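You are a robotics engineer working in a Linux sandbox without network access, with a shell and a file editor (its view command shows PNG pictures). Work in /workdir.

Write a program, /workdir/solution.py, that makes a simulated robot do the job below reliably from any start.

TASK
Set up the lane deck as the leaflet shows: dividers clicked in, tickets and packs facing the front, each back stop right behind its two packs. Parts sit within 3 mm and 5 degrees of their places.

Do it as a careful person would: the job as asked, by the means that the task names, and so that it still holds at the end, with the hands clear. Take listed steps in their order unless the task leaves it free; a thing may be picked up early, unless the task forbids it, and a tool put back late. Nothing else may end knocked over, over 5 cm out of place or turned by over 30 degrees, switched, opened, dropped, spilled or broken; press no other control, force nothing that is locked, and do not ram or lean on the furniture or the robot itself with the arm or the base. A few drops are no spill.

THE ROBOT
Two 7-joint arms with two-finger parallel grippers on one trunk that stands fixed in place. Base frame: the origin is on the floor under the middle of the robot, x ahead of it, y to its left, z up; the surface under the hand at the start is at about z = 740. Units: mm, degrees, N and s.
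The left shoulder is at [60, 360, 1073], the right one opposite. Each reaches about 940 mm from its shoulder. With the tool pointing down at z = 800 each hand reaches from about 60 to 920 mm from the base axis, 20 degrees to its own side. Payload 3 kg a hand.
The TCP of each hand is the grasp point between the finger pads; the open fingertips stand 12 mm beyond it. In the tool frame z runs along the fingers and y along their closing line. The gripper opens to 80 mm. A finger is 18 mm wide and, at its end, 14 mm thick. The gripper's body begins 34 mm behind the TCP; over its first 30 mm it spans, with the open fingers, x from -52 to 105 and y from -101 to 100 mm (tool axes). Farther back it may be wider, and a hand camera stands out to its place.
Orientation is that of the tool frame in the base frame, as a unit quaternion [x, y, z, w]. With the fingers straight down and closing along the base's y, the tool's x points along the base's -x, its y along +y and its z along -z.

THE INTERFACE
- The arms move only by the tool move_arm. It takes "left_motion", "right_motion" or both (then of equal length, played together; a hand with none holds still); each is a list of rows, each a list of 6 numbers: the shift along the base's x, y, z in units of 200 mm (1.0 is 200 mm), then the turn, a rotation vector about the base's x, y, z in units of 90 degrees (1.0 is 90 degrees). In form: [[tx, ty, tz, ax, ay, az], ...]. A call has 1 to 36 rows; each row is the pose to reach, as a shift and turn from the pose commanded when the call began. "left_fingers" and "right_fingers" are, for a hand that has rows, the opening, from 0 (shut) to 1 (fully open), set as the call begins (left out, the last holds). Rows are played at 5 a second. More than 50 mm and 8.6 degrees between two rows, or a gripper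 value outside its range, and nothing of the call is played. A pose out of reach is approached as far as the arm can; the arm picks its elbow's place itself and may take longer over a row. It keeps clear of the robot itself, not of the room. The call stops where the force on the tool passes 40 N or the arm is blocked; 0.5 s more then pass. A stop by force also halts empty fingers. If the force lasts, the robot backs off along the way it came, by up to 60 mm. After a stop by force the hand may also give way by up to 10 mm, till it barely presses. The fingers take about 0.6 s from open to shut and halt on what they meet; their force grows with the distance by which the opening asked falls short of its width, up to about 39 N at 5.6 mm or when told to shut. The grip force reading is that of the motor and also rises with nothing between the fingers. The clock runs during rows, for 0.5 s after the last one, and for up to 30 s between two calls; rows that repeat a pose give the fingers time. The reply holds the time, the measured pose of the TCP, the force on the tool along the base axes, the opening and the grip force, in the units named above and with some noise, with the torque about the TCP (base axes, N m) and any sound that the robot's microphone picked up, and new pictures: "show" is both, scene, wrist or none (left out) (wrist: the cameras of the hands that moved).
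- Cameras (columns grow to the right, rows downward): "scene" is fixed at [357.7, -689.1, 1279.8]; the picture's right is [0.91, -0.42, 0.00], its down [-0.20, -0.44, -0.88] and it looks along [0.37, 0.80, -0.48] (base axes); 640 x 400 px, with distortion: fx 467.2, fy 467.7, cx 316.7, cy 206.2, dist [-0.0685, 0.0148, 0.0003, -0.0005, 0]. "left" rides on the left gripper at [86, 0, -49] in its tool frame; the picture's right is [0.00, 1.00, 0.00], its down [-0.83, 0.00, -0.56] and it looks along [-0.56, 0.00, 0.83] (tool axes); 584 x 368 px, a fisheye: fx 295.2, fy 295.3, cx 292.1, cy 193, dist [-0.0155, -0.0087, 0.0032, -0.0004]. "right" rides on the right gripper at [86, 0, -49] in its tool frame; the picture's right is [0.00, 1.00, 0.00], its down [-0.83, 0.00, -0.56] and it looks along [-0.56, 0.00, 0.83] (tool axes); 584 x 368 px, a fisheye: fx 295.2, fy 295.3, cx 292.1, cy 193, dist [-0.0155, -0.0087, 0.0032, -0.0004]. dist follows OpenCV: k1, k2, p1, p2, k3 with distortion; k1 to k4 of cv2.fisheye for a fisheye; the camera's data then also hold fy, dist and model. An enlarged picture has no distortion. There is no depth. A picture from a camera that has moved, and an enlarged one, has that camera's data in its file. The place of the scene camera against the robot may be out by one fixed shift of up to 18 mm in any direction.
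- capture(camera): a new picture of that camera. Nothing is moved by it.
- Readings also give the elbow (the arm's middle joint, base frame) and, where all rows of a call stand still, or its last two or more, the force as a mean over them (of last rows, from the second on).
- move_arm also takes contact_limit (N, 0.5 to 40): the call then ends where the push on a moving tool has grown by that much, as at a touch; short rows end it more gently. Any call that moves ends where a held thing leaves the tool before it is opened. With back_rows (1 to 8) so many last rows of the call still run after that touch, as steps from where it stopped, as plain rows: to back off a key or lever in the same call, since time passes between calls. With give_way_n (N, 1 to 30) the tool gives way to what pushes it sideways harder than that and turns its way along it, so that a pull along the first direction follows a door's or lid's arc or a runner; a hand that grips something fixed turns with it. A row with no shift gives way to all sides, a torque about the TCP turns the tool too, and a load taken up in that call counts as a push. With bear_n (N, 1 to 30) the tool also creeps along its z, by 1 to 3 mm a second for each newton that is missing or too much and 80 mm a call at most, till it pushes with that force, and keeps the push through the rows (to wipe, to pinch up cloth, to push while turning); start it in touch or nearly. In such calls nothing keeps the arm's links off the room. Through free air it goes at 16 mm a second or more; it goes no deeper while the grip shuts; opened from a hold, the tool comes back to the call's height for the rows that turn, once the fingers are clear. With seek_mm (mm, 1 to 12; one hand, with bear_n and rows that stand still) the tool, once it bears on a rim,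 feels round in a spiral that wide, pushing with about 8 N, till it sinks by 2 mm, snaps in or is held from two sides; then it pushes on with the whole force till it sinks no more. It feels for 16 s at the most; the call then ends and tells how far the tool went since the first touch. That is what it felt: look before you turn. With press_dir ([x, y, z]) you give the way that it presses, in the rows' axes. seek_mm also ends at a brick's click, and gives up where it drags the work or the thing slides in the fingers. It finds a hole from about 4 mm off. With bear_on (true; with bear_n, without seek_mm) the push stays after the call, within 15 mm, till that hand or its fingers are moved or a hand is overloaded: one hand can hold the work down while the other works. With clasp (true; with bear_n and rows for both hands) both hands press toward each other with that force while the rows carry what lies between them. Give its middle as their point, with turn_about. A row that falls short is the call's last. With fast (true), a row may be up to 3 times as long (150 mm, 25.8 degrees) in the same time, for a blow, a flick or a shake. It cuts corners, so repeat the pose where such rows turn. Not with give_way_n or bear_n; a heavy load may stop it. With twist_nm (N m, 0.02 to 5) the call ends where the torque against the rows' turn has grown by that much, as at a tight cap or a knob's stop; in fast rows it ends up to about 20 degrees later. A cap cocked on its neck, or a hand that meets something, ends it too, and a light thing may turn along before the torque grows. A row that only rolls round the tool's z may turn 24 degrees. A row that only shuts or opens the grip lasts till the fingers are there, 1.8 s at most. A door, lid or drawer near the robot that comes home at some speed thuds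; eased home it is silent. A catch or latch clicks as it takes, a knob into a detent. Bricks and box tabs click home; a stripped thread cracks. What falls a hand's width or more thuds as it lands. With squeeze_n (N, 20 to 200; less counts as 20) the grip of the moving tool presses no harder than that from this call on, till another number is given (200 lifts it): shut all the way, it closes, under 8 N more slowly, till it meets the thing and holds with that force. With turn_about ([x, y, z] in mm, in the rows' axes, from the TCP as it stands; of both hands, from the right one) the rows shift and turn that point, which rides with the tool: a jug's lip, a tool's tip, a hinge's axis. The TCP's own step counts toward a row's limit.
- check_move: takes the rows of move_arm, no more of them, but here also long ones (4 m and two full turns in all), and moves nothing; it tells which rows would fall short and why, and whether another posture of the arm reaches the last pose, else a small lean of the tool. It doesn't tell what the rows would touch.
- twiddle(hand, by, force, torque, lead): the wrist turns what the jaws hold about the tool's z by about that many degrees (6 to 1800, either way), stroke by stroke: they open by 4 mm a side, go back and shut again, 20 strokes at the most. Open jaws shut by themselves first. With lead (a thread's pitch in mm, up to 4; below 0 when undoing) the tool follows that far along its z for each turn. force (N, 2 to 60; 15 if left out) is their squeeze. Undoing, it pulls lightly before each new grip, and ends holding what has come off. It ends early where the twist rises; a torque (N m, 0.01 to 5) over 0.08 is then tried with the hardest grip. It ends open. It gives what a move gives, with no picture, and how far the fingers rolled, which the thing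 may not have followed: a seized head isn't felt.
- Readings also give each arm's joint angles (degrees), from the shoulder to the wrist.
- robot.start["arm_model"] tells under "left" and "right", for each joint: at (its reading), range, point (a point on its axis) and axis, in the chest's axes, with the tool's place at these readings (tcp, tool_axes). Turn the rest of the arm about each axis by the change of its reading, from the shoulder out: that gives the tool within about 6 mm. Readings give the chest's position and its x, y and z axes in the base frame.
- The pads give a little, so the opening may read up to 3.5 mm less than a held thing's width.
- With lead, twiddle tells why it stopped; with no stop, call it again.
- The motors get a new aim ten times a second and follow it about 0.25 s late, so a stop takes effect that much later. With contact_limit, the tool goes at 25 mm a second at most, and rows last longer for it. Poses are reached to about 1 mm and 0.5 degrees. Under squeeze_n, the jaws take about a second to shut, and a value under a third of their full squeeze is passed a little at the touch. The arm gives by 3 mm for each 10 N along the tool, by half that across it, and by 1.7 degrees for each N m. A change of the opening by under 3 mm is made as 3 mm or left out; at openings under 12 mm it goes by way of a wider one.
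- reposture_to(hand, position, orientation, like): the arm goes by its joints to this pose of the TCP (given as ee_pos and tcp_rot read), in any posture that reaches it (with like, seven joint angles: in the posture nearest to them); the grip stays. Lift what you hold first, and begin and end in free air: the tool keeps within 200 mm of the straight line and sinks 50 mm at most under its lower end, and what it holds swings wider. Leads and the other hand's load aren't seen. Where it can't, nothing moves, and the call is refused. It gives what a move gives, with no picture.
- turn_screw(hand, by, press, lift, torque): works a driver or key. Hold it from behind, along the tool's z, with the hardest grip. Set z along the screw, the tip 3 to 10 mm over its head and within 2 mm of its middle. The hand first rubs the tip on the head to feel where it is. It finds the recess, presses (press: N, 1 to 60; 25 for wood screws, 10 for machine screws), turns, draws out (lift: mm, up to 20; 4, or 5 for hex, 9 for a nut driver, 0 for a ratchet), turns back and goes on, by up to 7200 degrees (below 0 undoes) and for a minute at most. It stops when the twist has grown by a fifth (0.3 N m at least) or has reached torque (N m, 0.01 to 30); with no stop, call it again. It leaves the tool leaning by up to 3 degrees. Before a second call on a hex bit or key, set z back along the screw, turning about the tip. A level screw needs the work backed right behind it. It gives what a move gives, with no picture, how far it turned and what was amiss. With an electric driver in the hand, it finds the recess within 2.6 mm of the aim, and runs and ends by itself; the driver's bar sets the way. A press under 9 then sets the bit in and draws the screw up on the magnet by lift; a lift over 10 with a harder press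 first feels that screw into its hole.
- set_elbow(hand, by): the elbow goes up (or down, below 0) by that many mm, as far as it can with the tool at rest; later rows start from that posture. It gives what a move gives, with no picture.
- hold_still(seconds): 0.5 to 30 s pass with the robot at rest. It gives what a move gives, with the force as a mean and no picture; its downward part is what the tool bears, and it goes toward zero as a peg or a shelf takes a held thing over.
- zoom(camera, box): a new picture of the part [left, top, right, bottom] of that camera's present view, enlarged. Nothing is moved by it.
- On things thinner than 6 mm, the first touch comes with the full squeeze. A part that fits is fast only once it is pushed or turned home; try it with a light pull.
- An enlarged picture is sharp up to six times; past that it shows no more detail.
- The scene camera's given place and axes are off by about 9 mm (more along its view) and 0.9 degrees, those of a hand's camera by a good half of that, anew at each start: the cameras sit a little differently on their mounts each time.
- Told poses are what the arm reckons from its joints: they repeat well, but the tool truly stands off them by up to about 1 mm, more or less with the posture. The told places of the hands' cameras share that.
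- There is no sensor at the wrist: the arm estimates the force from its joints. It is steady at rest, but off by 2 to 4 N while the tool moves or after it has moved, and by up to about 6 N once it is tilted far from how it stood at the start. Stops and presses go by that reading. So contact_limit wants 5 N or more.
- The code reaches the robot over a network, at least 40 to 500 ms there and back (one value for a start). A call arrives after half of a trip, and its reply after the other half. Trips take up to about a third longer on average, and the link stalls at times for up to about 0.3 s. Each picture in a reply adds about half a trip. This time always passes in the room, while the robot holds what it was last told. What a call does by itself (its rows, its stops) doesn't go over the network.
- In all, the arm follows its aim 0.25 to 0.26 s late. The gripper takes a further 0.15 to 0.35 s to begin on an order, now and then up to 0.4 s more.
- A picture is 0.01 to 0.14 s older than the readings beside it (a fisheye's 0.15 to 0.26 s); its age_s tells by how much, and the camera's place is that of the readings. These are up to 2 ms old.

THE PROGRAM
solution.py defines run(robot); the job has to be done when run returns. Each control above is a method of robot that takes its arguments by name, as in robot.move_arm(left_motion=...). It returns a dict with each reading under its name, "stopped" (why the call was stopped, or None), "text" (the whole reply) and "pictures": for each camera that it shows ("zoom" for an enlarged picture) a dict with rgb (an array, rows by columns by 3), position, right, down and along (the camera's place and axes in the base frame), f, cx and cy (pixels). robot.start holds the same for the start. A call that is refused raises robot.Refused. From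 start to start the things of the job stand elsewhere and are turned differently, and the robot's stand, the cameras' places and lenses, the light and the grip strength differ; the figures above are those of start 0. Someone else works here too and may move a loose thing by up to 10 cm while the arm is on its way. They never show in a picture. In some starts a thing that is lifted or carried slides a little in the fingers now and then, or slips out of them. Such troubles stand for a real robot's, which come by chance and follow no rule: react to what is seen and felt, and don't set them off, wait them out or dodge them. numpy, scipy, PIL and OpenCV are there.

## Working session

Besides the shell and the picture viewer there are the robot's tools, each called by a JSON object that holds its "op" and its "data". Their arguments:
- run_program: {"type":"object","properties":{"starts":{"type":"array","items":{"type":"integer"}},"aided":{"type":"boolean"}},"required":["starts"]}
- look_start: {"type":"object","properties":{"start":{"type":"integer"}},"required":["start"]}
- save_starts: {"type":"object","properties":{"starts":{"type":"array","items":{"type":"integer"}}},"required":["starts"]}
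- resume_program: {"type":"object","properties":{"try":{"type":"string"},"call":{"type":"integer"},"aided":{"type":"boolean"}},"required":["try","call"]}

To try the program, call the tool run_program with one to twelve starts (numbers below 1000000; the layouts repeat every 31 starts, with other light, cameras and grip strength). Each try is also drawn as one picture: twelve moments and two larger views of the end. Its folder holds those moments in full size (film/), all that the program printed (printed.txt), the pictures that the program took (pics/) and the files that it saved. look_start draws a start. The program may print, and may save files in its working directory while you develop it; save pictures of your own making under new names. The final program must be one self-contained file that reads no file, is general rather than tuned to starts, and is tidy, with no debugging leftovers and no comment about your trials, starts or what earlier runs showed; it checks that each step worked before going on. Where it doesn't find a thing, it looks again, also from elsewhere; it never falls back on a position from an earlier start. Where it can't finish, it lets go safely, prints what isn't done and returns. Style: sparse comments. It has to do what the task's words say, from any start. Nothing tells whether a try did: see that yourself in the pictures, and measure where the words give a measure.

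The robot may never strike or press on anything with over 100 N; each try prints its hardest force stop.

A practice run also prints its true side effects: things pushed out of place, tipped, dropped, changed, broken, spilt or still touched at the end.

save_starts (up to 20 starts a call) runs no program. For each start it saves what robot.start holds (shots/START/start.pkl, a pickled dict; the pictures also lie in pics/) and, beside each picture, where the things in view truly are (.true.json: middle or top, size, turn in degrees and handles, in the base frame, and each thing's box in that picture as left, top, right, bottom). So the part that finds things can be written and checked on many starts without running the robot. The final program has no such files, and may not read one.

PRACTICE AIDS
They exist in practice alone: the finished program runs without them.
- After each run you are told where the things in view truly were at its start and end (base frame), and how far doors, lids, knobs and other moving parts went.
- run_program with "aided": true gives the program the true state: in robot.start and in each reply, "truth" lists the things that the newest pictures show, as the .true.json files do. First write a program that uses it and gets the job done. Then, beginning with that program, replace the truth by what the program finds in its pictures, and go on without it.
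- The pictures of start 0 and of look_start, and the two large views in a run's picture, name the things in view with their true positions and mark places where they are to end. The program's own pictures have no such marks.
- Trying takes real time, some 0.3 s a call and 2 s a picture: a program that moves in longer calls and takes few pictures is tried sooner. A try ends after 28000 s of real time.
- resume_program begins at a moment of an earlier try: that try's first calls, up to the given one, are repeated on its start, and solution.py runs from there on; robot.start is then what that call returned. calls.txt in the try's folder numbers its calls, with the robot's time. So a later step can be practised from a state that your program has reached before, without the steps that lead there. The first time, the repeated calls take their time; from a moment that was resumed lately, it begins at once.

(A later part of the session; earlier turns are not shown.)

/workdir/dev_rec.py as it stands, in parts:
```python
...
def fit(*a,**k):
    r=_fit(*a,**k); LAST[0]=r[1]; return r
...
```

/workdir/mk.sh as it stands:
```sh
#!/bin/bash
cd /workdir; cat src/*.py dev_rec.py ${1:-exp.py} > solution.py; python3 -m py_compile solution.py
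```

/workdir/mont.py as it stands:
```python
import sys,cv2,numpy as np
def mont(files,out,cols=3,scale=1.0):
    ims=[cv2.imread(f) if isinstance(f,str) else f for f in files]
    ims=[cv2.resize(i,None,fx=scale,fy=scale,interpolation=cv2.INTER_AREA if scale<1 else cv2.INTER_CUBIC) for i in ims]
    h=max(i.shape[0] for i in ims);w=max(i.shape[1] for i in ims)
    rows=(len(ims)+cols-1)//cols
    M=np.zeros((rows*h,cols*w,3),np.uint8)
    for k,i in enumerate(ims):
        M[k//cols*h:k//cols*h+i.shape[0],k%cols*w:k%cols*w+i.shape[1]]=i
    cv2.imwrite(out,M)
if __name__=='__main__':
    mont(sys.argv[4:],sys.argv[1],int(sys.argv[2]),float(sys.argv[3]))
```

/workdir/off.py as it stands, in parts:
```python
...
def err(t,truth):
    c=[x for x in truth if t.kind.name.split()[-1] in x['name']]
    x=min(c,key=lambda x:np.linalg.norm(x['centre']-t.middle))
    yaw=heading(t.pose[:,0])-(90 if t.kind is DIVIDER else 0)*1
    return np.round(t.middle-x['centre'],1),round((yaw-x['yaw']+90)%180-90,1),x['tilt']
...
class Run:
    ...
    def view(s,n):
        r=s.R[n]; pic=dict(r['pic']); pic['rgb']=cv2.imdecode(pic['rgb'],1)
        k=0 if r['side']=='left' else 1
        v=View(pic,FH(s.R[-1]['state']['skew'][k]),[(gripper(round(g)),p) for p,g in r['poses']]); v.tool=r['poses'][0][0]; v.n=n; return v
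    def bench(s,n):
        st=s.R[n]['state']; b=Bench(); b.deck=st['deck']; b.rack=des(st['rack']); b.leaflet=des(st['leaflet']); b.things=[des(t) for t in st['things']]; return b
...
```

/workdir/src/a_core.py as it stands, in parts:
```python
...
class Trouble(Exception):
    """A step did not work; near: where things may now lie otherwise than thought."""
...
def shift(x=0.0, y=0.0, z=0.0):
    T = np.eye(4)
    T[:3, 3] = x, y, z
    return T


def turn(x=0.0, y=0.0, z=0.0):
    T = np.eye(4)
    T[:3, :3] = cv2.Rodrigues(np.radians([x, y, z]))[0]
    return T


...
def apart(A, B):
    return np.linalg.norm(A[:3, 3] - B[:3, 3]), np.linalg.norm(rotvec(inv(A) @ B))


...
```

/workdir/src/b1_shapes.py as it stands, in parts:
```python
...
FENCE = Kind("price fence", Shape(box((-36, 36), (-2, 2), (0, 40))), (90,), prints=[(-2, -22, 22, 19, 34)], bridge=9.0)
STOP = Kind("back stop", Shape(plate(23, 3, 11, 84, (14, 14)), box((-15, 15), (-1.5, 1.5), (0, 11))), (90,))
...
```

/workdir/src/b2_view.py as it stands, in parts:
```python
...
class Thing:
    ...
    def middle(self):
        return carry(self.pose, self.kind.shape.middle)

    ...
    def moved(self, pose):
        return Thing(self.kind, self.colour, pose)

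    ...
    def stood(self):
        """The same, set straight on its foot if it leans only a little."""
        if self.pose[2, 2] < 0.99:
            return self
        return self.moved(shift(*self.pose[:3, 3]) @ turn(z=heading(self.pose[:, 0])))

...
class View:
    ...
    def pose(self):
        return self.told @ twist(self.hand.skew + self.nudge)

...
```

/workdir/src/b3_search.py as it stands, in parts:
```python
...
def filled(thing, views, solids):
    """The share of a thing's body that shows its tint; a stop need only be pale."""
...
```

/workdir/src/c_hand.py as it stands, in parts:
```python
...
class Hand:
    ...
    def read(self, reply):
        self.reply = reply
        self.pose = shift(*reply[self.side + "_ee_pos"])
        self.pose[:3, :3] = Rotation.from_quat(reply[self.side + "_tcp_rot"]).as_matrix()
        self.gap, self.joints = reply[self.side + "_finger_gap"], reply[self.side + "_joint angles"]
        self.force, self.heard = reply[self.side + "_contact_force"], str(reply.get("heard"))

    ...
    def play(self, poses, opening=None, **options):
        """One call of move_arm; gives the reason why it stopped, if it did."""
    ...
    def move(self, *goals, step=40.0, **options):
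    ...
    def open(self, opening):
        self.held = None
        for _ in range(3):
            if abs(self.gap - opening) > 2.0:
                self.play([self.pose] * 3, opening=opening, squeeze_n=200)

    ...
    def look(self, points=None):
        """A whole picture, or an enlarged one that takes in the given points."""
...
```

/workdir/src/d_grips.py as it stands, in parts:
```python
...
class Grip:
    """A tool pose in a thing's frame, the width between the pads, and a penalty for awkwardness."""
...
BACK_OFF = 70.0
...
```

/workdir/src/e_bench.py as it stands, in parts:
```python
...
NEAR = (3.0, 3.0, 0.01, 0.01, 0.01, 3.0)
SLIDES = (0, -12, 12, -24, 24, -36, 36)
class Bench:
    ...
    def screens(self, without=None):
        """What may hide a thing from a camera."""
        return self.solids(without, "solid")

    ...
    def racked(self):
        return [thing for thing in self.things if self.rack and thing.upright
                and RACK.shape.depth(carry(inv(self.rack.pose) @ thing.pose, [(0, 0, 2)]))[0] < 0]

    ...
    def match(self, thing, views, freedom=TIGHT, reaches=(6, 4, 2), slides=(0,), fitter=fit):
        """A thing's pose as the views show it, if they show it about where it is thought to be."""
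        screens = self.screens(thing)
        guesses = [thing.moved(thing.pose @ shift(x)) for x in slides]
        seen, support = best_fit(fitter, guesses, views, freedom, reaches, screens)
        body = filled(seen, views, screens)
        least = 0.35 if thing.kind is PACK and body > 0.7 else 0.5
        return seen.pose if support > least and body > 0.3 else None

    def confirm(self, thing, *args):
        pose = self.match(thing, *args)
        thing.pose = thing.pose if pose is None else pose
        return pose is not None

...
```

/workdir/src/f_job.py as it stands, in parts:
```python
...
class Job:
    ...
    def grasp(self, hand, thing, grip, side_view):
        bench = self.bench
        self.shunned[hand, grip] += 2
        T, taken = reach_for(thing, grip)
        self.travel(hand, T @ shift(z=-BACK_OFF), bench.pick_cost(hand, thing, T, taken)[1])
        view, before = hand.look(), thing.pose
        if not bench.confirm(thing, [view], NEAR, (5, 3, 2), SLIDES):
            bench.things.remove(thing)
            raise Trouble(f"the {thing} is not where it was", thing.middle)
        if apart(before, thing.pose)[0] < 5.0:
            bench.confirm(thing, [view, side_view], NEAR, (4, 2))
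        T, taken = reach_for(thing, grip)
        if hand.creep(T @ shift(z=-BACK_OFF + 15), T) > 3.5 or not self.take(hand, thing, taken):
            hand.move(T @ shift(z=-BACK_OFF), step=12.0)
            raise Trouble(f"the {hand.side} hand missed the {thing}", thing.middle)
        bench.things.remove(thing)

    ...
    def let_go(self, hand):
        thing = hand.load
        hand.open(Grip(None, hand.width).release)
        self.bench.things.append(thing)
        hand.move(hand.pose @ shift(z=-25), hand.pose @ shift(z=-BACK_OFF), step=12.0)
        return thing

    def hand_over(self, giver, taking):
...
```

```bash
cd /workdir && sed -n 331,600p src/f_job.py; cat dev_rec.py; cat exp.py
```

```text
        giver.open(giving.release + 6)
        giver.move(giver.pose @ shift(z=-100), step=15.0)
        return taker

    def put_down(self, hand, place=None):
        """Sets what a hand holds on a free part of the table, upright if the grip allows."""
        bench, grip, load = self.bench, Grip(inv(hand.held.pose), hand.width), hand.load
        turns = [turn(x=sign * roll) for roll in (0, 180, *load.kind.rests) for sign in (1, -1)] + [turn(y=90), turn(y=-90)]
        rest = turns[0] if stands(load.kind, grip) else min(turns, key=lambda T: (T @ grip.pose)[2, 2])
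        spots = [load.moved(shift(x, y) @ turn(z=yaw) @ rest).lowered(TABLE_Z)
                 for x, y, yaw in product(range(440, 700, 40), range(-360, 361, 40), range(0, 360, 45))]
        best, tries = (np.inf, None), 0
        for spot_ in sorted(spots, key=lambda s: np.linalg.norm(s.middle - load.middle) + 200 * hand.strain(s.pose @ grip.pose)):
            T = spot_.pose @ grip.pose
            if hand.strain(T) < 2.0 and clearance(spot_.bulk, bench.solids(), 50.0) > 45.0 \
                    and bench.room(T, grip.release + 10, bench.solids()) > 10.0:
                cost, tries = self.plan(spot_, place)[0] if place else 0.0, tries + 1
                best = min(best, (min(cost, 99.0), spot_), key=lambda entry: entry[0])
                if cost < 5.0 or tries > 15:
                    break
        if not best[1]:
            raise Trouble(f"there is no room to put the {load} down")
        T = best[1].pose @ grip.pose
        self.travel(hand, shift(z=45) @ T)
        hand.creep(shift(z=-4) @ T, limit=6.0)
        thing = self.let_go(hand)
        thing.pose = best[1].pose

    def gauge(self, hand, turned=False):
        """Measures the deck and the held thing together, with both hands' cameras."""
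        load = hand.load
        below = load.moved(at_height(load.pose, self.bench.deck[2, 3]))
        views = [hand.look(), hand.other.look(np.vstack([load.corners(12), below.corners(35)]))]
        self.bench.track_deck(views, [load.solid])
        self.inspect(hand, views, turned)

    def insert(self, hand, place):
        """Brings the held thing to its place; gives False if its grip turns out not to allow that."""
        bench = self.bench

        def aim(height):
            grip = Grip(inv(hand.held.pose), hand.width)
            way = min(self.landing(place).ways(), key=lambda way: bench.put_cost(hand, way, grip))
            return shift(z=bench.deck[2, 3] + height - way.pose[2, 3]) @ way.pose @ grip.pose

        def height():
            return hand.load.pose[2, 3] - bench.deck[2, 3]

        seat = place.pose[2, 3]
        hover = hand.held.moved(aim(LOW + 15) @ hand.held.pose)
        self.travel(hand, aim(HIGH))
        self.face(hand.other, hover, [aim(z) for z in (seat, LOW, HIGH)])
        self.gauge(hand, turned=True)
        if self.place_cost(hand, Grip(inv(hand.held.pose), hand.width), place) == np.inf:
            return False
        self.travel(hand, aim(HIGH))
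        if place.kind is PACK:
            hand.creep(aim(HIGH - 10), aim(seat - 2.0), limit=6.0)
            if height() < seat + 4.0:
                return True
        elif hand.creep(aim(HIGH - 10), aim(LOW)) < 3.0:
            for spiral in (3, 3, 5):
                for _ in range(3):
                    self.gauge(hand)
                    distance, angle = apart(hand.pose, aim(LOW))
                    hand.move(aim(LOW), step=5.0)
                    if distance < 1.5 and angle < 1.0:
                        break
                hand.creep(aim(LOW - 3), aim(seat - 1.0))
                if height() > seat + 3.0:
                    hand.play([hand.pose] * 2, bear_n=8, seek_mm=spiral, press_dir=[0, 0, -1])
                if height() < seat + 5.5:
                    return True
                hand.move(shift(z=LOW - height()) @ hand.pose, step=5.0)
        hand.move(shift(z=HIGH - height()) @ hand.pose, step=10.0)
        raise Trouble(f"the {place} does not go into its place")

    def click(self, hand):
        """Pushes straight down, harder and harder, until a catch is heard to take; then eases off."""
        sunk = 0.0
        while "snap" not in hand.heard and np.linalg.norm(hand.force) < 36.0 and sunk < 28.0:
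            step = 3.0 if hand.force[2] < 12.0 else 2.0 if hand.force[2] < 24.0 else 1.2
            if hand.play([shift(z=-step) @ hand.pose] * 2):
                return "snap" in hand.heard
            sunk += step
        heard = "snap" in hand.heard
        if sunk > 3.0:
            hand.play([shift(z=sunk - 3.0) @ hand.pose] * 2)
        return heard

    def deliver(self, hand, place):
        for _ in range(4):
            grip = Grip(inv(hand.held.pose), hand.width)
            cost, taking = self.onward(hand, grip, place)
            if taking:
                hand = self.hand_over(hand, taking)
            elif cost >= 10.0:
                break
            elif self.insert(hand, place):
                clicked = place.kind is DIVIDER and self.click(hand)
                thing = self.let_go(hand)
                thing.clicked = clicked
                return self.check(hand, thing, place)
        self.put_down(hand, place)

    def check(self, hand, thing, place):
        """Looks at a thing that was just handled, and notes if it sits in its place."""
        bench = self.bench
        views = [hand.look(), hand.other.look(thing.corners(35))]
        bench.track_deck(views)
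        if not bench.confirm(thing, views, (2.0, 2.0, 1.5, 2.0, 2.0, 2.0), (4, 2.5, 1.5)):
            bench.things.remove(thing)
            raise Trouble(f"the {thing} does not show in its place", thing.middle)
        self.tries[place] += 1
        self.accept(thing, place)

    def accept(self, thing, place):
        """Notes a thing as seated if it is; a pack that has been corrected twice is given the whole tolerance."""
        bench = self.bench
        (x, y, z), angle = bench.offset(thing, place)
        if thing.kind is PACK:
            if abs(z) < 3.5 and thing.pose[2, 2] > np.cos(np.radians(4.0)):
                thing.pose = at_height(thing.stood().pose, bench.deck[2, 3])
                miss = np.hypot(x, min(abs(y), LANE_PLAY))
                close = miss < 2.9 if self.tries[place] > 2 else miss < 2.6 and x < 1.6
                thing.place = place if close and abs(y) < 5.0 and angle < 4.0 else None
        elif max(abs(x), abs(y), abs(z)) < 2.5 + thing.clicked and angle < 4.0:
            if thing.clicked or thing.kind is not DIVIDER:
                thing.place, thing.pose = place, bench.target(place).pose
        return thing.place is place

    def poke(self, thing, place, poses, opening):
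        """Brings the better placed hand, empty, above the first of its choice of tool poses."""
        bench = self.bench
        solids = bench.solids(thing) + KEEP_OUT
        options = [(hand.strain(T, shift(z=BACK_OFF) @ T) + apart(hand.pose, T)[0] / 200, hand, T)
                   for hand, T in product(self.hands, poses) if bench.room(T, opening, solids) > 0.5]
        cost, hand, T = min(options, key=lambda entry: entry[0], default=(np.inf, None, None))
        if cost == np.inf:
            raise Trouble(f"no hand can get at the {thing}", thing.middle)
        self.travel(hand, shift(z=BACK_OFF) @ T, opening)
        self.face(hand.other, thing, [T, hand.pose])
        return hand, T

    def press(self, thing, place):
        """Clicks in a divider that stands in its groove."""
        top = self.bench.target(place).pose @ shift(z=DIVIDER.height + TIP)
        hand, T = self.poke(thing, place, [top @ tool((0, 0, 0), yaw) for yaw in (90, -90)], 0)
        hand.creep(shift(z=20) @ T, shift(z=-2) @ T)
        home = hand.pose[2, 3] - T[2, 3] < 3.0
        heard = home and self.click(hand)
        hand.move(shift(z=BACK_OFF) @ T, step=15.0)
        # One that takes the hardest push without a sound had clicked already.
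        thing.clicked = heard or home
        self.check(hand, thing, place)

    def push(self, thing, place):
        """Pushes a pack forward to its place with the sides of the fingers."""
        bench = self.bench
        end = place.pose[:3, 3] + [PACK.bulk.corners[:, 1].max() + 9.0, 0.0, 26.0]
        touch = end + bench.offset(thing, place)[0] * [1.0, 0.7, 0.0]
        hand, T = self.poke(thing, place, [bench.deck @ tool(touch + 7.0 * X, 0.0)], 22)
        if hand.creep(shift(z=35) @ T, T) < 3.0:
            hand.creep(bench.deck @ tool(touch, 0.0), bench.deck @ tool(end, 0.0), limit=9.0)
            thing.pose = bench.deck @ shift(*(carry(inv(bench.deck), hand.pose[:3, 3]) - end) * X) @ place.pose
        back = shift(*5.0 * bench.deck[:3, 0]) @ hand.pose
        hand.move(back, at_height(back, T[2, 3] + BACK_OFF), step=12.0)
        self.check(hand, thing, place)

    # ---- the whole

    def advance(self, places):
        """Does one more thing towards filling the open places of a step."""
        bench = self.bench
        for hand in self.hands:
            if hand.held:
                fitting = [place for place in places if (place.kind, place.colour) == (hand.held.kind, hand.held.colour)]
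                return self.deliver(hand, fitting[0]) if fitting else self.put_down(hand)
        for place in places:
            for thing in bench.stock(place):
                (x, y, z), angle = bench.offset(thing, place)
                if thing.place or abs(y) > 5.0 or abs(z) > 4.0:
                    continue
                if place.kind is DIVIDER and abs(x) < 3.0 and angle < 4.0:
                    return self.press(thing, place)
                if self.accept(thing, place):
                    return None
                if place.kind is PACK and 0.0 < x < 50.0 and angle < 15.0:
                    return self.push(thing, place)
        if any(thing.kind is places[0].kind for thing in bench.racked()):
            way = self.rack_way()
            if way is not None:
                return self.slide_rack(way)
        thing, place = self.choose(places)
        return self.deliver(self.pick(thing, place), place)

    def choose(self, places):
        """The easiest thing to place next; lying things go first, and stops from the far end of the rack."""
        options = []
        for number, place in enumerate(places[:1] if places[0].kind in (DIVIDER, STOP) else places):
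            for thing in self.bench.stock(place):
                if not thing.place:
                    urge = 25.0 * (not thing.upright) + 0.1 * thing.middle[0] * (thing.kind is STOP)
                    options.append((min(self.plan(thing, place)[0], 99.0) + 0.5 * number - urge, thing, place))
        if not options:
            raise Trouble(f"the {places[0]} is not to be found", self.bench.deck[:3, 3])
        return min(options, key=lambda entry: entry[0])[1:]

    def open_places(self):
        for step in STEPS:
            places = [place for place in step if not self.bench.seated(place)]
            if places:
                return places
        return []

    def work(self):
        self.begin()
        self.survey()
        doubt, setbacks, done = None, 0, 0
        while setbacks < 9:
            setbacks += 1
            try:
                if doubt is not None and not any(hand.held for hand in self.hands):
                    point, doubt = doubt, None
                    self.search(point)
                if not self.open_places():
                    return
                self.advance(self.open_places())
            except (Trouble, self.robot.Refused) as trouble:
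                print(trouble)
                doubt = getattr(trouble, "near", None) if doubt is None else doubt
            count = sum(map(self.bench.seated, PLACES))
            if count > done:
                done, setbacks, self.shunned = count, 0, Counter()

    def finish(self):
        for hand in self.hands:
            try:
                if hand.held:
                    self.put_down(hand)
                self.travel(hand, hand.home, 80)
            except (Trouble, self.robot.Refused) as trouble:
                print(trouble)


def run(robot):
    job = Job(robot)
    try:
        job.work()
    except (Trouble, robot.Refused) as trouble:
        print(trouble)
    job.finish()
    left = [str(place) for place in PLACES if not job.bench.seated(place)]
    print("Not in place: " + ", ".join(left) if left else "The lane deck is set up.")


import pickle as _pk, time as _tm, traceback as _tb
np.set_printoptions(suppress=True, linewidth=190, precision=1)
REC=[]; STACK=[]; J=[None]; CALLS=[0]; STATES={}
def _p(*a): print('  '*len(STACK)+' '.join(str(x) for x in a),flush=True)
def _ser(t): return (t.kind.name,t.colour,t.pose.copy(),PLACES.index(t.place) if t.place else None,t.clicked) if t else None
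def _state():
    b=J[0].bench
    return dict(deck=None if b.deck is None else b.deck.copy(),rack=_ser(b.rack),leaflet=_ser(b.leaflet),things=[_ser(t) for t in b.things],held=[_ser(h.held) for h in J[0].hands],skew=[h.skew.copy() for h in J[0].hands],drawn=J[0].drawn)
_look=Hand.look
def _rlook(self,points=None):
    v=_look(self,points); v.n=len(REC)
    pic=dict(v.picture); pic['rgb']=cv2.imencode('.png',pic['rgb'])[1]
    REC.append(dict(tag='/'.join(STACK),side=self.side,pic=pic,poses=[(h.pose.copy(),h.gap) for h in (self,self.other)],state=_state(),truth=TRUTH[0]))
    return v
Hand.look=_rlook
def _fmt(x):
    if isinstance(x,Hand): return x.side
    if isinstance(x,Thing): return f'<{x} {x.middle} h{heading(x.pose[:,0]):.0f} u{x.pose[2,2]:.2f}>'
    if isinstance(x,Grip): return f'grip(w{x.width} at{x.pose[:3,3]} in{x.pose[:3,2]})'
    if isinstance(x,np.ndarray): return str(x if x.ndim==1 else x[:3,3])
    if isinstance(x,(list,tuple)) and x and isinstance(x[0],View): return 'views'+str([getattr(v,'n',-1) for v in x])
    if isinstance(x,View): return ''
    return str(x)[:40] if not isinstance(x,list) else ''
def _wrap(cls,name,show=True,after=None,before=None):
    f=getattr(cls,name)
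    def g(self,*a,**k):
        if show: _p(name,*map(_fmt,a),f't={max(h.reply["time_s"] for h in J[0].hands):.0f}')
        memo=before(self,*a,**k) if before else None
        STACK.append(name)
        try:
            r=f(self,*a,**k)
            if after: after(self,r,memo,*a,**k)
            return r
        finally: STACK.pop()
    setattr(cls,name,g)
TRUTH=[None]
def _terr(t,h=None):
    c=[x for x in TRUTH[0] or [] if t.kind.name.split()[-1] in x['name']]
    if not c: return ''
    x=min(c,key=lambda x:np.linalg.norm(x['centre']-t.middle))
    return f"ERR {t.middle-x['centre']} y{(heading(t.pose[:,0])-90*(t.kind is DIVIDER)-x['yaw']+90)%180-90:.1f} tilt{x['tilt']}"
def _d(A,B): T=inv(A)@B; return np.r_[T[:3,3],rotvec(T)]
_fit=fit; LAST=[0]
def fit(*a,**k):
    r=_fit(*a,**k); LAST[0]=r[1]; return r
_bf=best_fit; BF=[0]
def best_fit(*a,**k):
    r=_bf(*a,**k); BF[0]=r[1]; return r
_reg=register
def register(views,*a,**k):
    r=_reg(views,*a,**k); LAST.append(round(r[1],2)); return r
for n in 'begin pick slide_rack hand_over put_down insert press push search grasp'.split(): _wrap(Job,n)
def _stock(s,r,m,*a,**k):
    for t in s.things:
        if not t.place: _p(_fmt(t))
    _p('rack',_fmt(s.rack),'missing',[str(x) for x in SORTS if s.missing(x)],'seated',sum(bool(t.place) for t in s.things))
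_wrap(Bench,'take_stock',after=_stock)
_wrap(Job,'survey'); _wrap(Job,'examine',False); _wrap(Job,'gauge',False)
_wrap(Job,'click',False,lambda s,r,m,h:_p('click',r))
_wrap(Job,'check',False,lambda s,r,m,h,t,p:_p('CHECK',t,*np.round(np.r_[s.bench.offset(t,p)],1),'seated' if t.place else 'NOT SEATED'))
_wrap(Job,'inspect',False,lambda s,r,m,h,v,*a,**k:_p('inspect',_fmt(v),_d(m,h.held.pose),round(BF[0],2),_terr(h.load,h)),lambda s,h,*a,**k:h.held.pose.copy())
_wrap(Bench,'confirm',False,lambda s,r,m,t,v,*a,**k:(not r or 'take_stock' not in STACK) and _p('confirm',t,_fmt(v),r,_d(m,t.pose),round(BF[0],2),_terr(t)),lambda s,t,*a,**k:t.pose.copy())
_wrap(Bench,'track_deck',False,lambda s,r,m,v,*a,**k:_p('deck',_d(m,s.deck)[[0,1,5]],LAST[-1],[round(float(np.linalg.norm(x.nudge[:3])),1) for x in v]),lambda s,*a,**k:s.deck.copy())
_play=Hand.play
def _rplay(self,poses,opening=None,**o):
    try: return _play(self,poses,opening,**o)
    finally:
        r=self.reply
        if r['stopped'] or r.get('heard') or 'click' in STACK or (apart(self.pose,poses[-1])[0]>2.5):
            _p('~',self.side,(r['stopped'] or '')[:70],r.get('heard',''),'short',round(apart(self.pose,poses[-1])[0],1),'F',r[self.side+'_contact_force'],'gap',self.gap,*[v[:110] for k,v in r.items() if 'out of reach' in k])
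Hand.play=_rplay
_wrap(Hand,'unwind'); _wrap(Hand,'lift_elbow',False,lambda s,r,m:abs(m[2])>15 and (abs(m[2])>45 or abs(s.joints[2])>20) and _p('elbow',s.side,m[:3],s.joints[:3]),lambda s:s.joints)
_init=Job.__init__
class _Rob:
    def __init__(s,r): s._r=r
    def __getattr__(s,n):
        f=getattr(s._r,n)
        if n in('capture','zoom','move_arm'):
            def g(**k):
                r=f(**k)
                if r.get('truth') and n!='move_arm': TRUTH[0]=r['truth']
                return r
            return g
        return f
def _rinit(self,robot): _init(self,_Rob(robot)); J[0]=self
Job.__init__=_rinit
_run=run
def run(robot):
    t0=_tm.time()
    try: (globals().get('dev') or _run)(robot)
    except Exception: print(_tb.format_exc())
    _pk.dump(REC,open('rec.pkl','wb'))
    print('real',round(_tm.time()-t0),'sim',max(h.reply['time_s'] for h in J[0].hands),'looks',len(REC))
def dev(robot):
    job=Job(robot); job.begin(); job.survey(); bench=job.bench
    place=STEPS[4][1]
    thing=min(bench.stock(place),key=lambda t:t.middle[0])
    hand=job.pick(thing,place)
    def aim(height):
        grip = Grip(inv(hand.held.pose), hand.width)
        way = min(job.landing(place).ways(), key=lambda way: bench.put_cost(hand, way, grip))
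        return shift(z=bench.deck[2, 3] + height - way.pose[2, 3]) @ way.pose @ grip.pose
    def height(): return hand.load.pose[2, 3] - bench.deck[2, 3]
    def tilt():
        hand.other.look(); c=min((x for x in TRUTH[0] if 'stop' in x['name']),key=lambda x:x['centre'][0]); return c['centre'],c['tilt']
    hover = hand.held.moved(aim(LOW + 15) @ hand.held.pose)
    job.travel(hand, aim(HIGH)); job.face(hand.other, hover, [aim(z) for z in (-10, LOW, HIGH)])
    job.gauge(hand); hand.move(aim(HIGH)); hand.creep(aim(HIGH-10),aim(LOW))
    for dx,dy in ((0,0),(2,1),(-2,-1),(0,2.5)):
      for var in (0,1,2):
        job.gauge(hand); hand.move(aim(LOW),step=5.0)
        a=shift(dx,dy); T=aim(-10)
        hand.creep(a@aim(LOW-3),a@aim(-11)); sk=height()>-7
        if sk: hand.play([hand.pose]*2,bear_n=8,seek_mm=3,press_dir=[0,0,-1])
        off=(hand.pose-aim(0))[:2,3]; h=height(); t0=tilt(); held=hand.held
        if var==2: hand.move(at_height(T,hand.pose[2,3]),step=5.0)
        hand.held=None
        if var==0: hand.open(15)
        else: hand.play([hand.pose]*5,opening=6.2,squeeze_n=200)
        g=hand.gap; t1=tilt()
        hand.move(hand.pose@shift(z=-20),step=12.0 if var==0 else 5.0)
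        t2=tilt()
        print('RES',dx,dy,'var',var,'seek',sk,off,round(h,1),t0,g,t1,t2)
        hand.open(25); hand.creep(T); hand.shut(200); hand.held=held
        hand.move(shift(z=19) @ hand.pose, step=5.0)
```

```bash
cd /workdir && cat off.py dry.py; ls runs
```

```text
import pickle,glob,json,time,sys,os
exec(''.join(open(f).read() for f in sorted(glob.glob('/workdir/src/*.py'))))
from mont import mont
np.set_printoptions(suppress=True,linewidth=170,precision=2)
class FH:
    def __init__(s,skew=None): s.skew=np.zeros(6) if skew is None else skew
def draw(view,things,k=1.0,pts=None):
    im=cv2.resize(view.picture['rgb'][:,:,::-1].copy(),None,fx=k,fy=k,interpolation=cv2.INTER_CUBIC)
    for t in things:
        i=outline(view,t,[o.solid for o in things if o is not t])
        for u,v in view.project(carry(t.pose,t.solid[0].point[i])): cv2.circle(im,(int((u+.5)*k*8-4),int((v+.5)*k*8-4)),8,(0,255,255) if t.kind is not PACK else (255,255,0),-1,cv2.LINE_AA,3)
    if pts is not None:
        for u,v in view.project(pts): cv2.circle(im,(int((u+.5)*k*8-4),int((v+.5)*k*8-4)),8,(0,0,255),-1,cv2.LINE_AA,3)
    return cv2.rotate(im,cv2.ROTATE_180)
def load_survey(s,run='011'):
    f=f'/workdir/cache_{run}_{s}.pkl'
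    R=pickle.load(open(f'/workdir/runs/{run}_start{s}/rec.pkl','rb'))
    H={'left':FH(),'right':FH()}
    mk=lambda r:View(r['pic'],H[r['side']],[(gripper(r['gap']),r['pose'])])
    if os.path.exists(f): deck,H['left'].skew,H['right'].skew=pickle.load(open(f,'rb'))
    else:
        deck,m=max((spot([mk(r)],shift(640,0,768),RIMS,(180,260),np.arange(-21,22,3)) for r in R if r['tag']=='start'),key=lambda a:a[1])
        V=[mk(r) for r in R if r['tag']=='cal']; deck=calibrate(V,deck)
        print('cal',len(V),deck[:3,3],heading(deck[:,0]),H['left'].skew,H['right'].skew,np.std([v.nudge for v in V],0))
        pickle.dump((deck,H['left'].skew,H['right'].skew),open(f,'wb'))
    T={}
    for r in R:
        for t in r['truth'] or []: T[(t['name'],tuple(t['centre']))]=t
    return deck,[mk(r) for r in R if r['tag'] in('start','survey')],list(T.values())
def err(t,truth):
    c=[x for x in truth if t.kind.name.split()[-1] in x['name']]
    x=min(c,key=lambda x:np.linalg.norm(x['centre']-t.middle))
    yaw=heading(t.pose[:,0])-(90 if t.kind is DIVIDER else 0)*1
    return np.round(t.middle-x['centre'],1),round((yaw-x['yaw']+90)%180-90,1),x['tilt']
KINDS={k.name:k for k in (DIVIDER,FENCE,STOP,PACK,RACK,LEAFLET)}
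def des(x):
    if not x: return None
    t=Thing(KINDS[x[0]],x[1],x[2].copy()); t.place=None if x[3] is None else PLACES[x[3]]; t.clicked=x[4]; return t
class Run:
    def __init__(s,name):
        s.R=pickle.load(open(glob.glob(f'/workdir/runs/{name}*/rec.pkl')[0],'rb'))
    def view(s,n):
        r=s.R[n]; pic=dict(r['pic']); pic['rgb']=cv2.imdecode(pic['rgb'],1)
        k=0 if r['side']=='left' else 1
        v=View(pic,FH(s.R[-1]['state']['skew'][k]),[(gripper(round(g)),p) for p,g in r['poses']]); v.tool=r['poses'][0][0]; v.n=n; return v
    def bench(s,n):
        st=s.R[n]['state']; b=Bench(); b.deck=st['deck']; b.rack=des(st['rack']); b.leaflet=des(st['leaflet']); b.things=[des(t) for t in st['things']]; return b
    def loads(s,n):
        r=s.R[n]; k=0 if r['side']=='left' else 1; out=[]
        for i,h in enumerate(r['state']['held']):
            if h: t=des(h); P=r['poses'][0 if i==k else 1][0]; t=t.moved(P@t.pose); t.tool=P; out.append(t)
        return out
    def show(s,ns,out='v/a.png',cols=3,k=1.0,over=True):
        ims=[]
        for n in ns:
            v=s.view(n); b=s.bench(n)
            im=draw(v,(b.things+s.loads(n)) if over else [],k*584/max(v.size)); cv2.putText(im,f"{n} {s.R[n]['side'][0]} {s.R[n]['tag'][-30:]}",(3,15),0,.5,(0,0,255),2); ims.append(im)
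        mont(ims,out,cols)
# dry run of the motion logic with perfect sight
from t10 import *
import off,traceback
class Dry(FR):
    def __init__(s,st):
        s.start=st; s.state={k:v for k,v in st.items() if k!='pictures'}; s.state.update(stopped=None,time_s=0.); s.job=None; s.notes=[]; s.calls=0
    def move_arm(s,**k):
        s.calls+=1
        for h in s.job.hands:
            rows=k.get(h.side+'_motion')
            if not rows: continue
            assert 1<=len(rows)<=36
            if k.get(h.side+'_fingers') is not None:
                g=80*k[h.side+'_fingers']; s.state[h.side+'_finger_gap']=g if g>0 else s.width
            prev=h.pose; gap=round(s.state[h.side+'_finger_gap'])
            for r in rows:
                T=turn(*np.array(r[3:])*90)@h.pose; T[:3,3]=h.pose[:3,3]+200*np.array(r[:3])
                d,a=apart(prev,T)
                if d>50 or a>8.6: raise s.Refused(f'row {d:.0f} {a:.1f}')
                prev=T; p=h.posture(T)
                if p.margin<-6: s.notes.append(('margin',round(p.spare),round(p.swivel),round(p.bend),round(p.roll),*STACK))
                if d>0.1:
                    c=clearance((gripper(gap),T),h.other.arm,20)
                    if c<3: s.notes.append(('hands',round(c),*STACK))
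                    c=clearance((gripper(gap),T),s.job.bench.solids()+KEEP_OUT,5)
                    if c<-1 and not {'grasp','let_go','push','press','slide_rack'}&set(STACK): s.notes.append(('touch',round(c),*STACK))
                    if h.held:
                        c=clearance((h.held.kind.bulk,T@h.held.pose),[x for x in s.job.bench.solids() if x[0] not in(DECK,RACK.shape)]+KEEP_OUT,5)
                        if c<-2.5 and 'slide_rack' not in STACK: s.notes.append(('load',round(c),*STACK))
            s.state['time_s']+=0.7+0.2*len(rows)
            s.state[h.side+'_ee_pos']=T[:3,3]; s.state[h.side+'_tcp_rot']=Rotation.from_matrix(T[:3,:3]).as_quat()
            F=p.forearm[1]; s.state[h.side+'_elbow']=carry(F,[0,0,400])
        return dict(s.state)
STACK=[]; LOG=[]
def wrap_(name):
    f=getattr(Job,name)
    def g(self,*a,**k):
        STACK.append(name)
        if name in('hand_over','put_down','slide_rack','retire','press','search') and (name!='retire' or apart(a[0].pose,a[0].home)[0]>20): LOG.append(name[0].upper() if name!='search' else '?')
        try: return f(self,*a,**k)
        finally: STACK.pop()
    setattr(Job,name,g)
for n in 'grasp let_go push press hand_over put_down slide_rack insert face travel retire search pick'.split(): wrap_(n)
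Hand.look=lambda s,p=None:None
Bench.confirm=lambda s,*a:True
Bench.track_deck=lambda s,*a,**k:None
Job.inspect=lambda s,*a,**k:None
Job.click=lambda s,h:True
_take=Job.take
def take(s,h,t,g): s.robot.width=g.width; r=_take(s,h,t,g); s.robot.width=0; return r
Job.take=take
def begin(s):
    for h in s.hands:
        s.retire(h.other); s.tour(h,s.bench.deck[:3,3],DECK_VIEWS)
def survey(s,leaning=False):
    for h in s.hands:
        s.retire(h.other); s.tour(h,(690,s.bench.deck[1,3]+260*h.sign,760),ROUND_VIEWS)
Job.begin=begin; Job.survey=survey; Bench.take_stock=lambda s,*a,**k:None
_T=Trouble.__init__
def _ti(s,text,near=None):
    _T(s,text,near)
    f=sys._getframe(1); L=f.f_locals
    if 'goal' in L:
        h=L['hand']; b=L['self'].bench; so=b.solids()+KEEP_OUT+[TABLE]
        d=lambda T:(T[:3,3].round(),T[:3,2].round(2),round(b.room(T,L['width'],so,h.held)),round(b.room(T,L['width'],h.other.arm,h.held)),round(clearance(h.posture(T).forearm,h.other.arm+[b.leaflet.solid])),round(h.posture(T).margin))
        print('  ',STACK,str(h.held),L['width'],'start',*d(h.pose),'goal',*d(L['goal']),'other',h.other.pose[:3,3].round())
Trouble.__init__=_ti
def make(n):
    job,m=setup(n); r=Dry(job.robot.start); r.job=job; job.robot=r; r.width=0
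    for h in job.hands: h.robot=r
    return job
def go(n,job):
    r=job.robot; t0=time.time(); LOG.clear()
    try: job.work(); job.finish()
    except Exception: traceback.print_exc()
    print(n,'seated',sum(map(job.bench.seated,PLACES)),''.join(LOG),f"sim {r.state['time_s']:.0f} calls {r.calls} cpu {time.time()-t0:.0f}",list({x[:1]+x[-2:]:x for x in r.notes}.values())[:4],flush=True)
if __name__=='__main__':
    for n in map(int,sys.argv[1:]) if sys.argv[1:] else range(31): go(n,make(n))
002_start1
004_start0
005_start0
006_start0
007_start0
008_start0
009_start0
010_start0
011_start33
011_start34
011_start37
011_start47
011_start51
011_start54
011_start56
011_start57
012_start0
013_start32
014_start32
015_start32
015_start47
016_start47
017_start33
017_start54
018_start32
018_start37
018_start47
019_start37
019_start47
020_start47
021_start47
022_start37
022_start63
022_start68
022_start85
023_start37
024_start32
024_start36
025_start36
025_start40
```

View /workdir/start0/pics/000_scene.png

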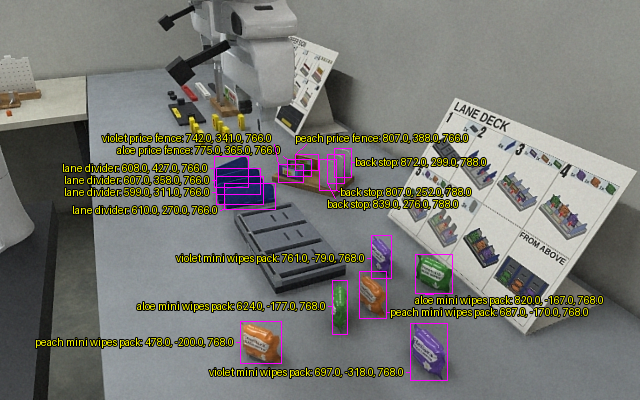

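```bash
cd /workdir && ls runs/025_start40 runs/022_start37; grep -n "RES" runs/025_start36/printed.txt | cut -c1-220; tail -12 runs/025_start40/printed.txt | cut -c1-200
```

```text
runs/022_start37:
calls.txt
film
film.png
pics
printed.txt
rec.pkl
solution.py

runs/025_start40:
calls.txt
film
film.png
pics
printed.txt
rec.pkl
solution.py
31:RES 0 0 var 0 seek False [0.3 0. ] -9.7 ([623.0, -90.0, 800.0], 0) 15.4 ([623.0, -90.0, 800.0], 1) ([623.0, -90.0, 800.0], 1)
34:RES 0 0 var 1 seek False [ 0.4 -0.4] -9.7 ([624.0, -90.0, 800.0], 0) 6.7 ([623.0, -90.0, 800.0], 0) ([623.0, -90.0, 800.0], 0)
37:RES 0 0 var 2 seek False [0.8 0.5] -9.4 ([624.0, -90.0, 800.0], 0) 6.7 ([624.0, -90.0, 800.0], 0) ([624.0, -90.0, 800.0], 0)
42:RES 2 1 var 0 seek True [-1.  0.] -9.8 ([623.0, -90.0, 800.0], 1) 15.4 ([625.0, -89.0, 800.0], 2) ([625.0, -89.0, 800.0], 2)
47:RES 2 1 var 1 seek True [0.1 1.6] -9.7 ([623.0, -89.0, 800.0], 1) 6.0 ([623.0, -89.0, 800.0], 0) ([624.0, -89.0, 800.0], 0)
52:RES 2 1 var 2 seek True [1.6 0.7] -10.1 ([624.0, -89.0, 800.0], 1) 6.0 ([624.0, -90.0, 800.0], 0) ([624.0, -90.0, 800.0], 0)
55:RES -2 -1 var 0 seek False [-0.9 -1.1] -9.6 ([623.0, -91.0, 800.0], 1) 15.0 ([623.0, -90.0, 800.0], 1) ([624.0, -90.0, 800.0], 1)
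60:RES -2 -1 var 1 seek True [-1.4 -1.8] -9.2 ([623.0, -91.0, 800.0], 2) 6.0 ([623.0, -90.0, 800.0], 1) ([623.0, -90.0, 800.0], 0)
65:RES -2 -1 var 2 seek True [1.  0.9] -10.2 ([624.0, -89.0, 800.0], 0) 6.0 ([624.0, -90.0, 800.0], 0) ([624.0, -90.0, 800.0], 0)
70:RES 0 2.5 var 0 seek True [-0.5 -0.3] -10.0 ([623.0, -90.0, 800.0], 1) 15.0 ([625.0, -90.0, 800.0], 1) ([625.0, -90.0, 800.0], 1)
75:RES 0 2.5 var 1 seek True [ 1.9 -0.7] -9.7 ([624.0, -90.0, 800.0], 2) 6.0 ([624.0, -89.0, 800.0], 0) ([623.0, -89.0, 800.0], 0)
80:RES 0 2.5 var 2 seek True [ 1.7 -0.1] -9.5 ([624.0, -90.0, 800.0], 1) 6.0 ([624.0, -89.0, 800.0], 0) ([624.0, -89.0, 800.0], 0)
  File "solution.py", line 1847, in g
    r=f(self,*a,**k)
  File "solution.py", line 1489, in pick
    self.grasp(hand, thing, grip, view)
    ~~~~~~~~~~^^^^^^^^^^^^^^^^^^^^^^^^^
  File "solution.py", line 1847, in g
    r=f(self,*a,**k)
  File "solution.py", line 1475, in grasp
    raise Trouble(f"the {thing} is not where it was", thing.middle)
<run_path>.Trouble: the back stop is not where it was

real 104 sim 103.2 looks 18
```

```bash
cd /workdir && cat > t27.py <<'E'
from off import *
r=Run('025_start40')
for n in (16,17):
    v=r.view(n); b=r.bench(n)
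    t=min((t for t in b.things if t.kind is STOP),key=lambda t:t.middle[0])
    tr=r.R[n]['truth']
    print(n,r.R[n]['tag'],err(t,tr),t.pose[:3,2])
    for st in (0,1):
      for y in (0,-2.5,2.5):
        g=(t.stood() if st else t); g=g.moved(g.pose@shift(y=y))
        s,sup=fit(g,[v],NEAR,(5,3,2),b.screens(t))
        print(' ',st,y,round(sup,2),round(filled(s,[v],b.screens(t)),2),err(s,tr),s.pose[:3,2])
    p=b.match(b.rack,[v],NEAR,(5,3,2)); print('rack',None if p is None else (p-b.rack.pose)[:3,3], fit(b.rack,[v],NEAR,(5,3,2),b.screens(b.rack))[1])
E
python3 t27.py
```

```text
16 pick/examine (array([ 0.4, -1.8, -0. ]), np.float64(0.9), 0) [0.02 0.   1.  ]
  0 0 0.74 1.0 (array([ 0.7, -0.2, -0. ]), np.float64(-0.2), 0) [0.03 0.01 1.  ]
  0 -2.5 0.74 1.0 (array([ 0.7, -0.2,  0. ]), np.float64(-0.2), 0) [0.03 0.01 1.  ]
  0 2.5 0.75 1.0 (array([ 0.7, -0.2, -0.1]), np.float64(-0.1), 0) [0.03 0.01 1.  ]
  1 0 0.74 1.0 (array([ 0.7, -0.2, -0. ]), np.float64(-0.2), 0) [0.03 0.01 1.  ]
  1 -2.5 0.74 1.0 (array([ 0.7, -0.2, -0. ]), np.float64(-0.2), 0) [0.03 0.01 1.  ]
  1 2.5 0.74 1.0 (array([ 0.7, -0.2, -0. ]), np.float64(-0.2), 0) [0.03 0.01 1.  ]
rack [0.47 0.6  0.  ] 0.9997805737305696
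17 pick/grasp (array([ 0.7, -0.2, -0. ]), np.float64(-0.2), 0) [0.03 0.01 1.  ]
  0 0 0.31 0.77 (array([ 1.2,  1.2, -0. ]), np.float64(2.9), 0) [-0.02 -0.    1.  ]
  0 -2.5 0.87 0.92 (array([-0.9,  0.7,  0.1]), np.float64(-1.7), 0) [0.02 0.   1.  ]
  0 2.5 0.3 0.74 (array([ 1.4,  1.1, -0.1]), np.float64(2.6), 0) [-0.03 -0.01  1.  ]
  1 0 0.56 0.92 (array([0.4, 0.8, 0. ]), np.float64(1.1), 0) [-0.01 -0.    1.  ]
  1 -2.5 0.78 0.92 (array([-0.9,  0.5, -0. ]), np.float64(-1.2), 0) [0.03 0.   1.  ]
  1 2.5 0.3 0.7 (array([ 1.5,  1.2, -0. ]), np.float64(2.5), 0) [-0.03 -0.01  1.  ]
rack [-0.71  1.13 -0.  ] 0.9840622085932111
```

```bash
cd /workdir && python3 - <<'E'
import re
def sub(f,a,b):
    s=open(f).read(); assert s.count(a)==1,(f,a,s.count(a)); open(f,'w').write(s.replace(a,b))
sub('src/f_job.py','''        view, before = hand.look(), thing.pose
        if not bench.confirm(thing, [view], NEAR, (5, 3, 2), SLIDES):
            bench.things.remove(thing)
            raise Trouble(f"the {thing} is not where it was", thing.middle)
        if apart(before, thing.pose)[0] < 5.0:
            bench.confirm(thing, [view, side_view], NEAR, (4, 2))
''','''        # A stop seen edge on is hard to make out; the rack that it stands in is not.
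        witness = bench.rack if thing.kind is STOP and thing in bench.racked() else thing
        view, before = hand.look(), witness.pose
        there = bench.confirm(witness, [view], NEAR, (5, 3, 2), SLIDES)
        if there and apart(before, witness.pose)[0] < 5.0:
            bench.confirm(thing, [view, side_view], NEAR, (4, 2))
        elif not there or witness is not thing:
            bench.things.remove(thing)
            raise Trouble(f"the {thing} is not where it was", thing.middle)
''')
sub('src/f_job.py','''        thing = hand.load
        hand.open(Grip(None, hand.width).release)
        self.bench.things.append(thing)
        hand.move(hand.pose @ shift(z=-25), hand.pose @ shift(z=-BACK_OFF), step=12.0)
        return thing
''','''        """Opens and backs off; a plate in a slot is kept upright between the fingers as they leave it."""
        thing, start = hand.load, hand.pose
        self.bench.things.append(thing)
        if thing.kind in (FENCE, STOP) and thing.upright and hand.width < 10.0:
            hand.held = None
            hand.play([start] * 5, opening=hand.width + 3.2, squeeze_n=200)
            hand.move(start @ shift(z=-25), step=5.0)
        else:
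            hand.open(Grip(None, hand.width).release)
            hand.move(start @ shift(z=-25), step=12.0)
        hand.move(start @ shift(z=-BACK_OFF), step=12.0)
        return thing
''')
sub('src/e_bench.py','''        guesses = [thing.moved(thing.pose @ shift(x)) for x in slides]
''','''        guesses = [thing.moved(thing.pose @ shift(x)) for x in slides]
        if thing.kind is STOP and thing.upright:
            guesses += [thing.moved(thing.stood().pose @ turn(x=lean)) for lean in (0, -2, 2, -4, 4)]
''')
E
: > exp.py; ./mk.sh && python3 dry.py 1 2>&1 | tail -3
```

```text
1 seated 16 RRRRRRRR sim 746 calls 268 cpu 59 []
```

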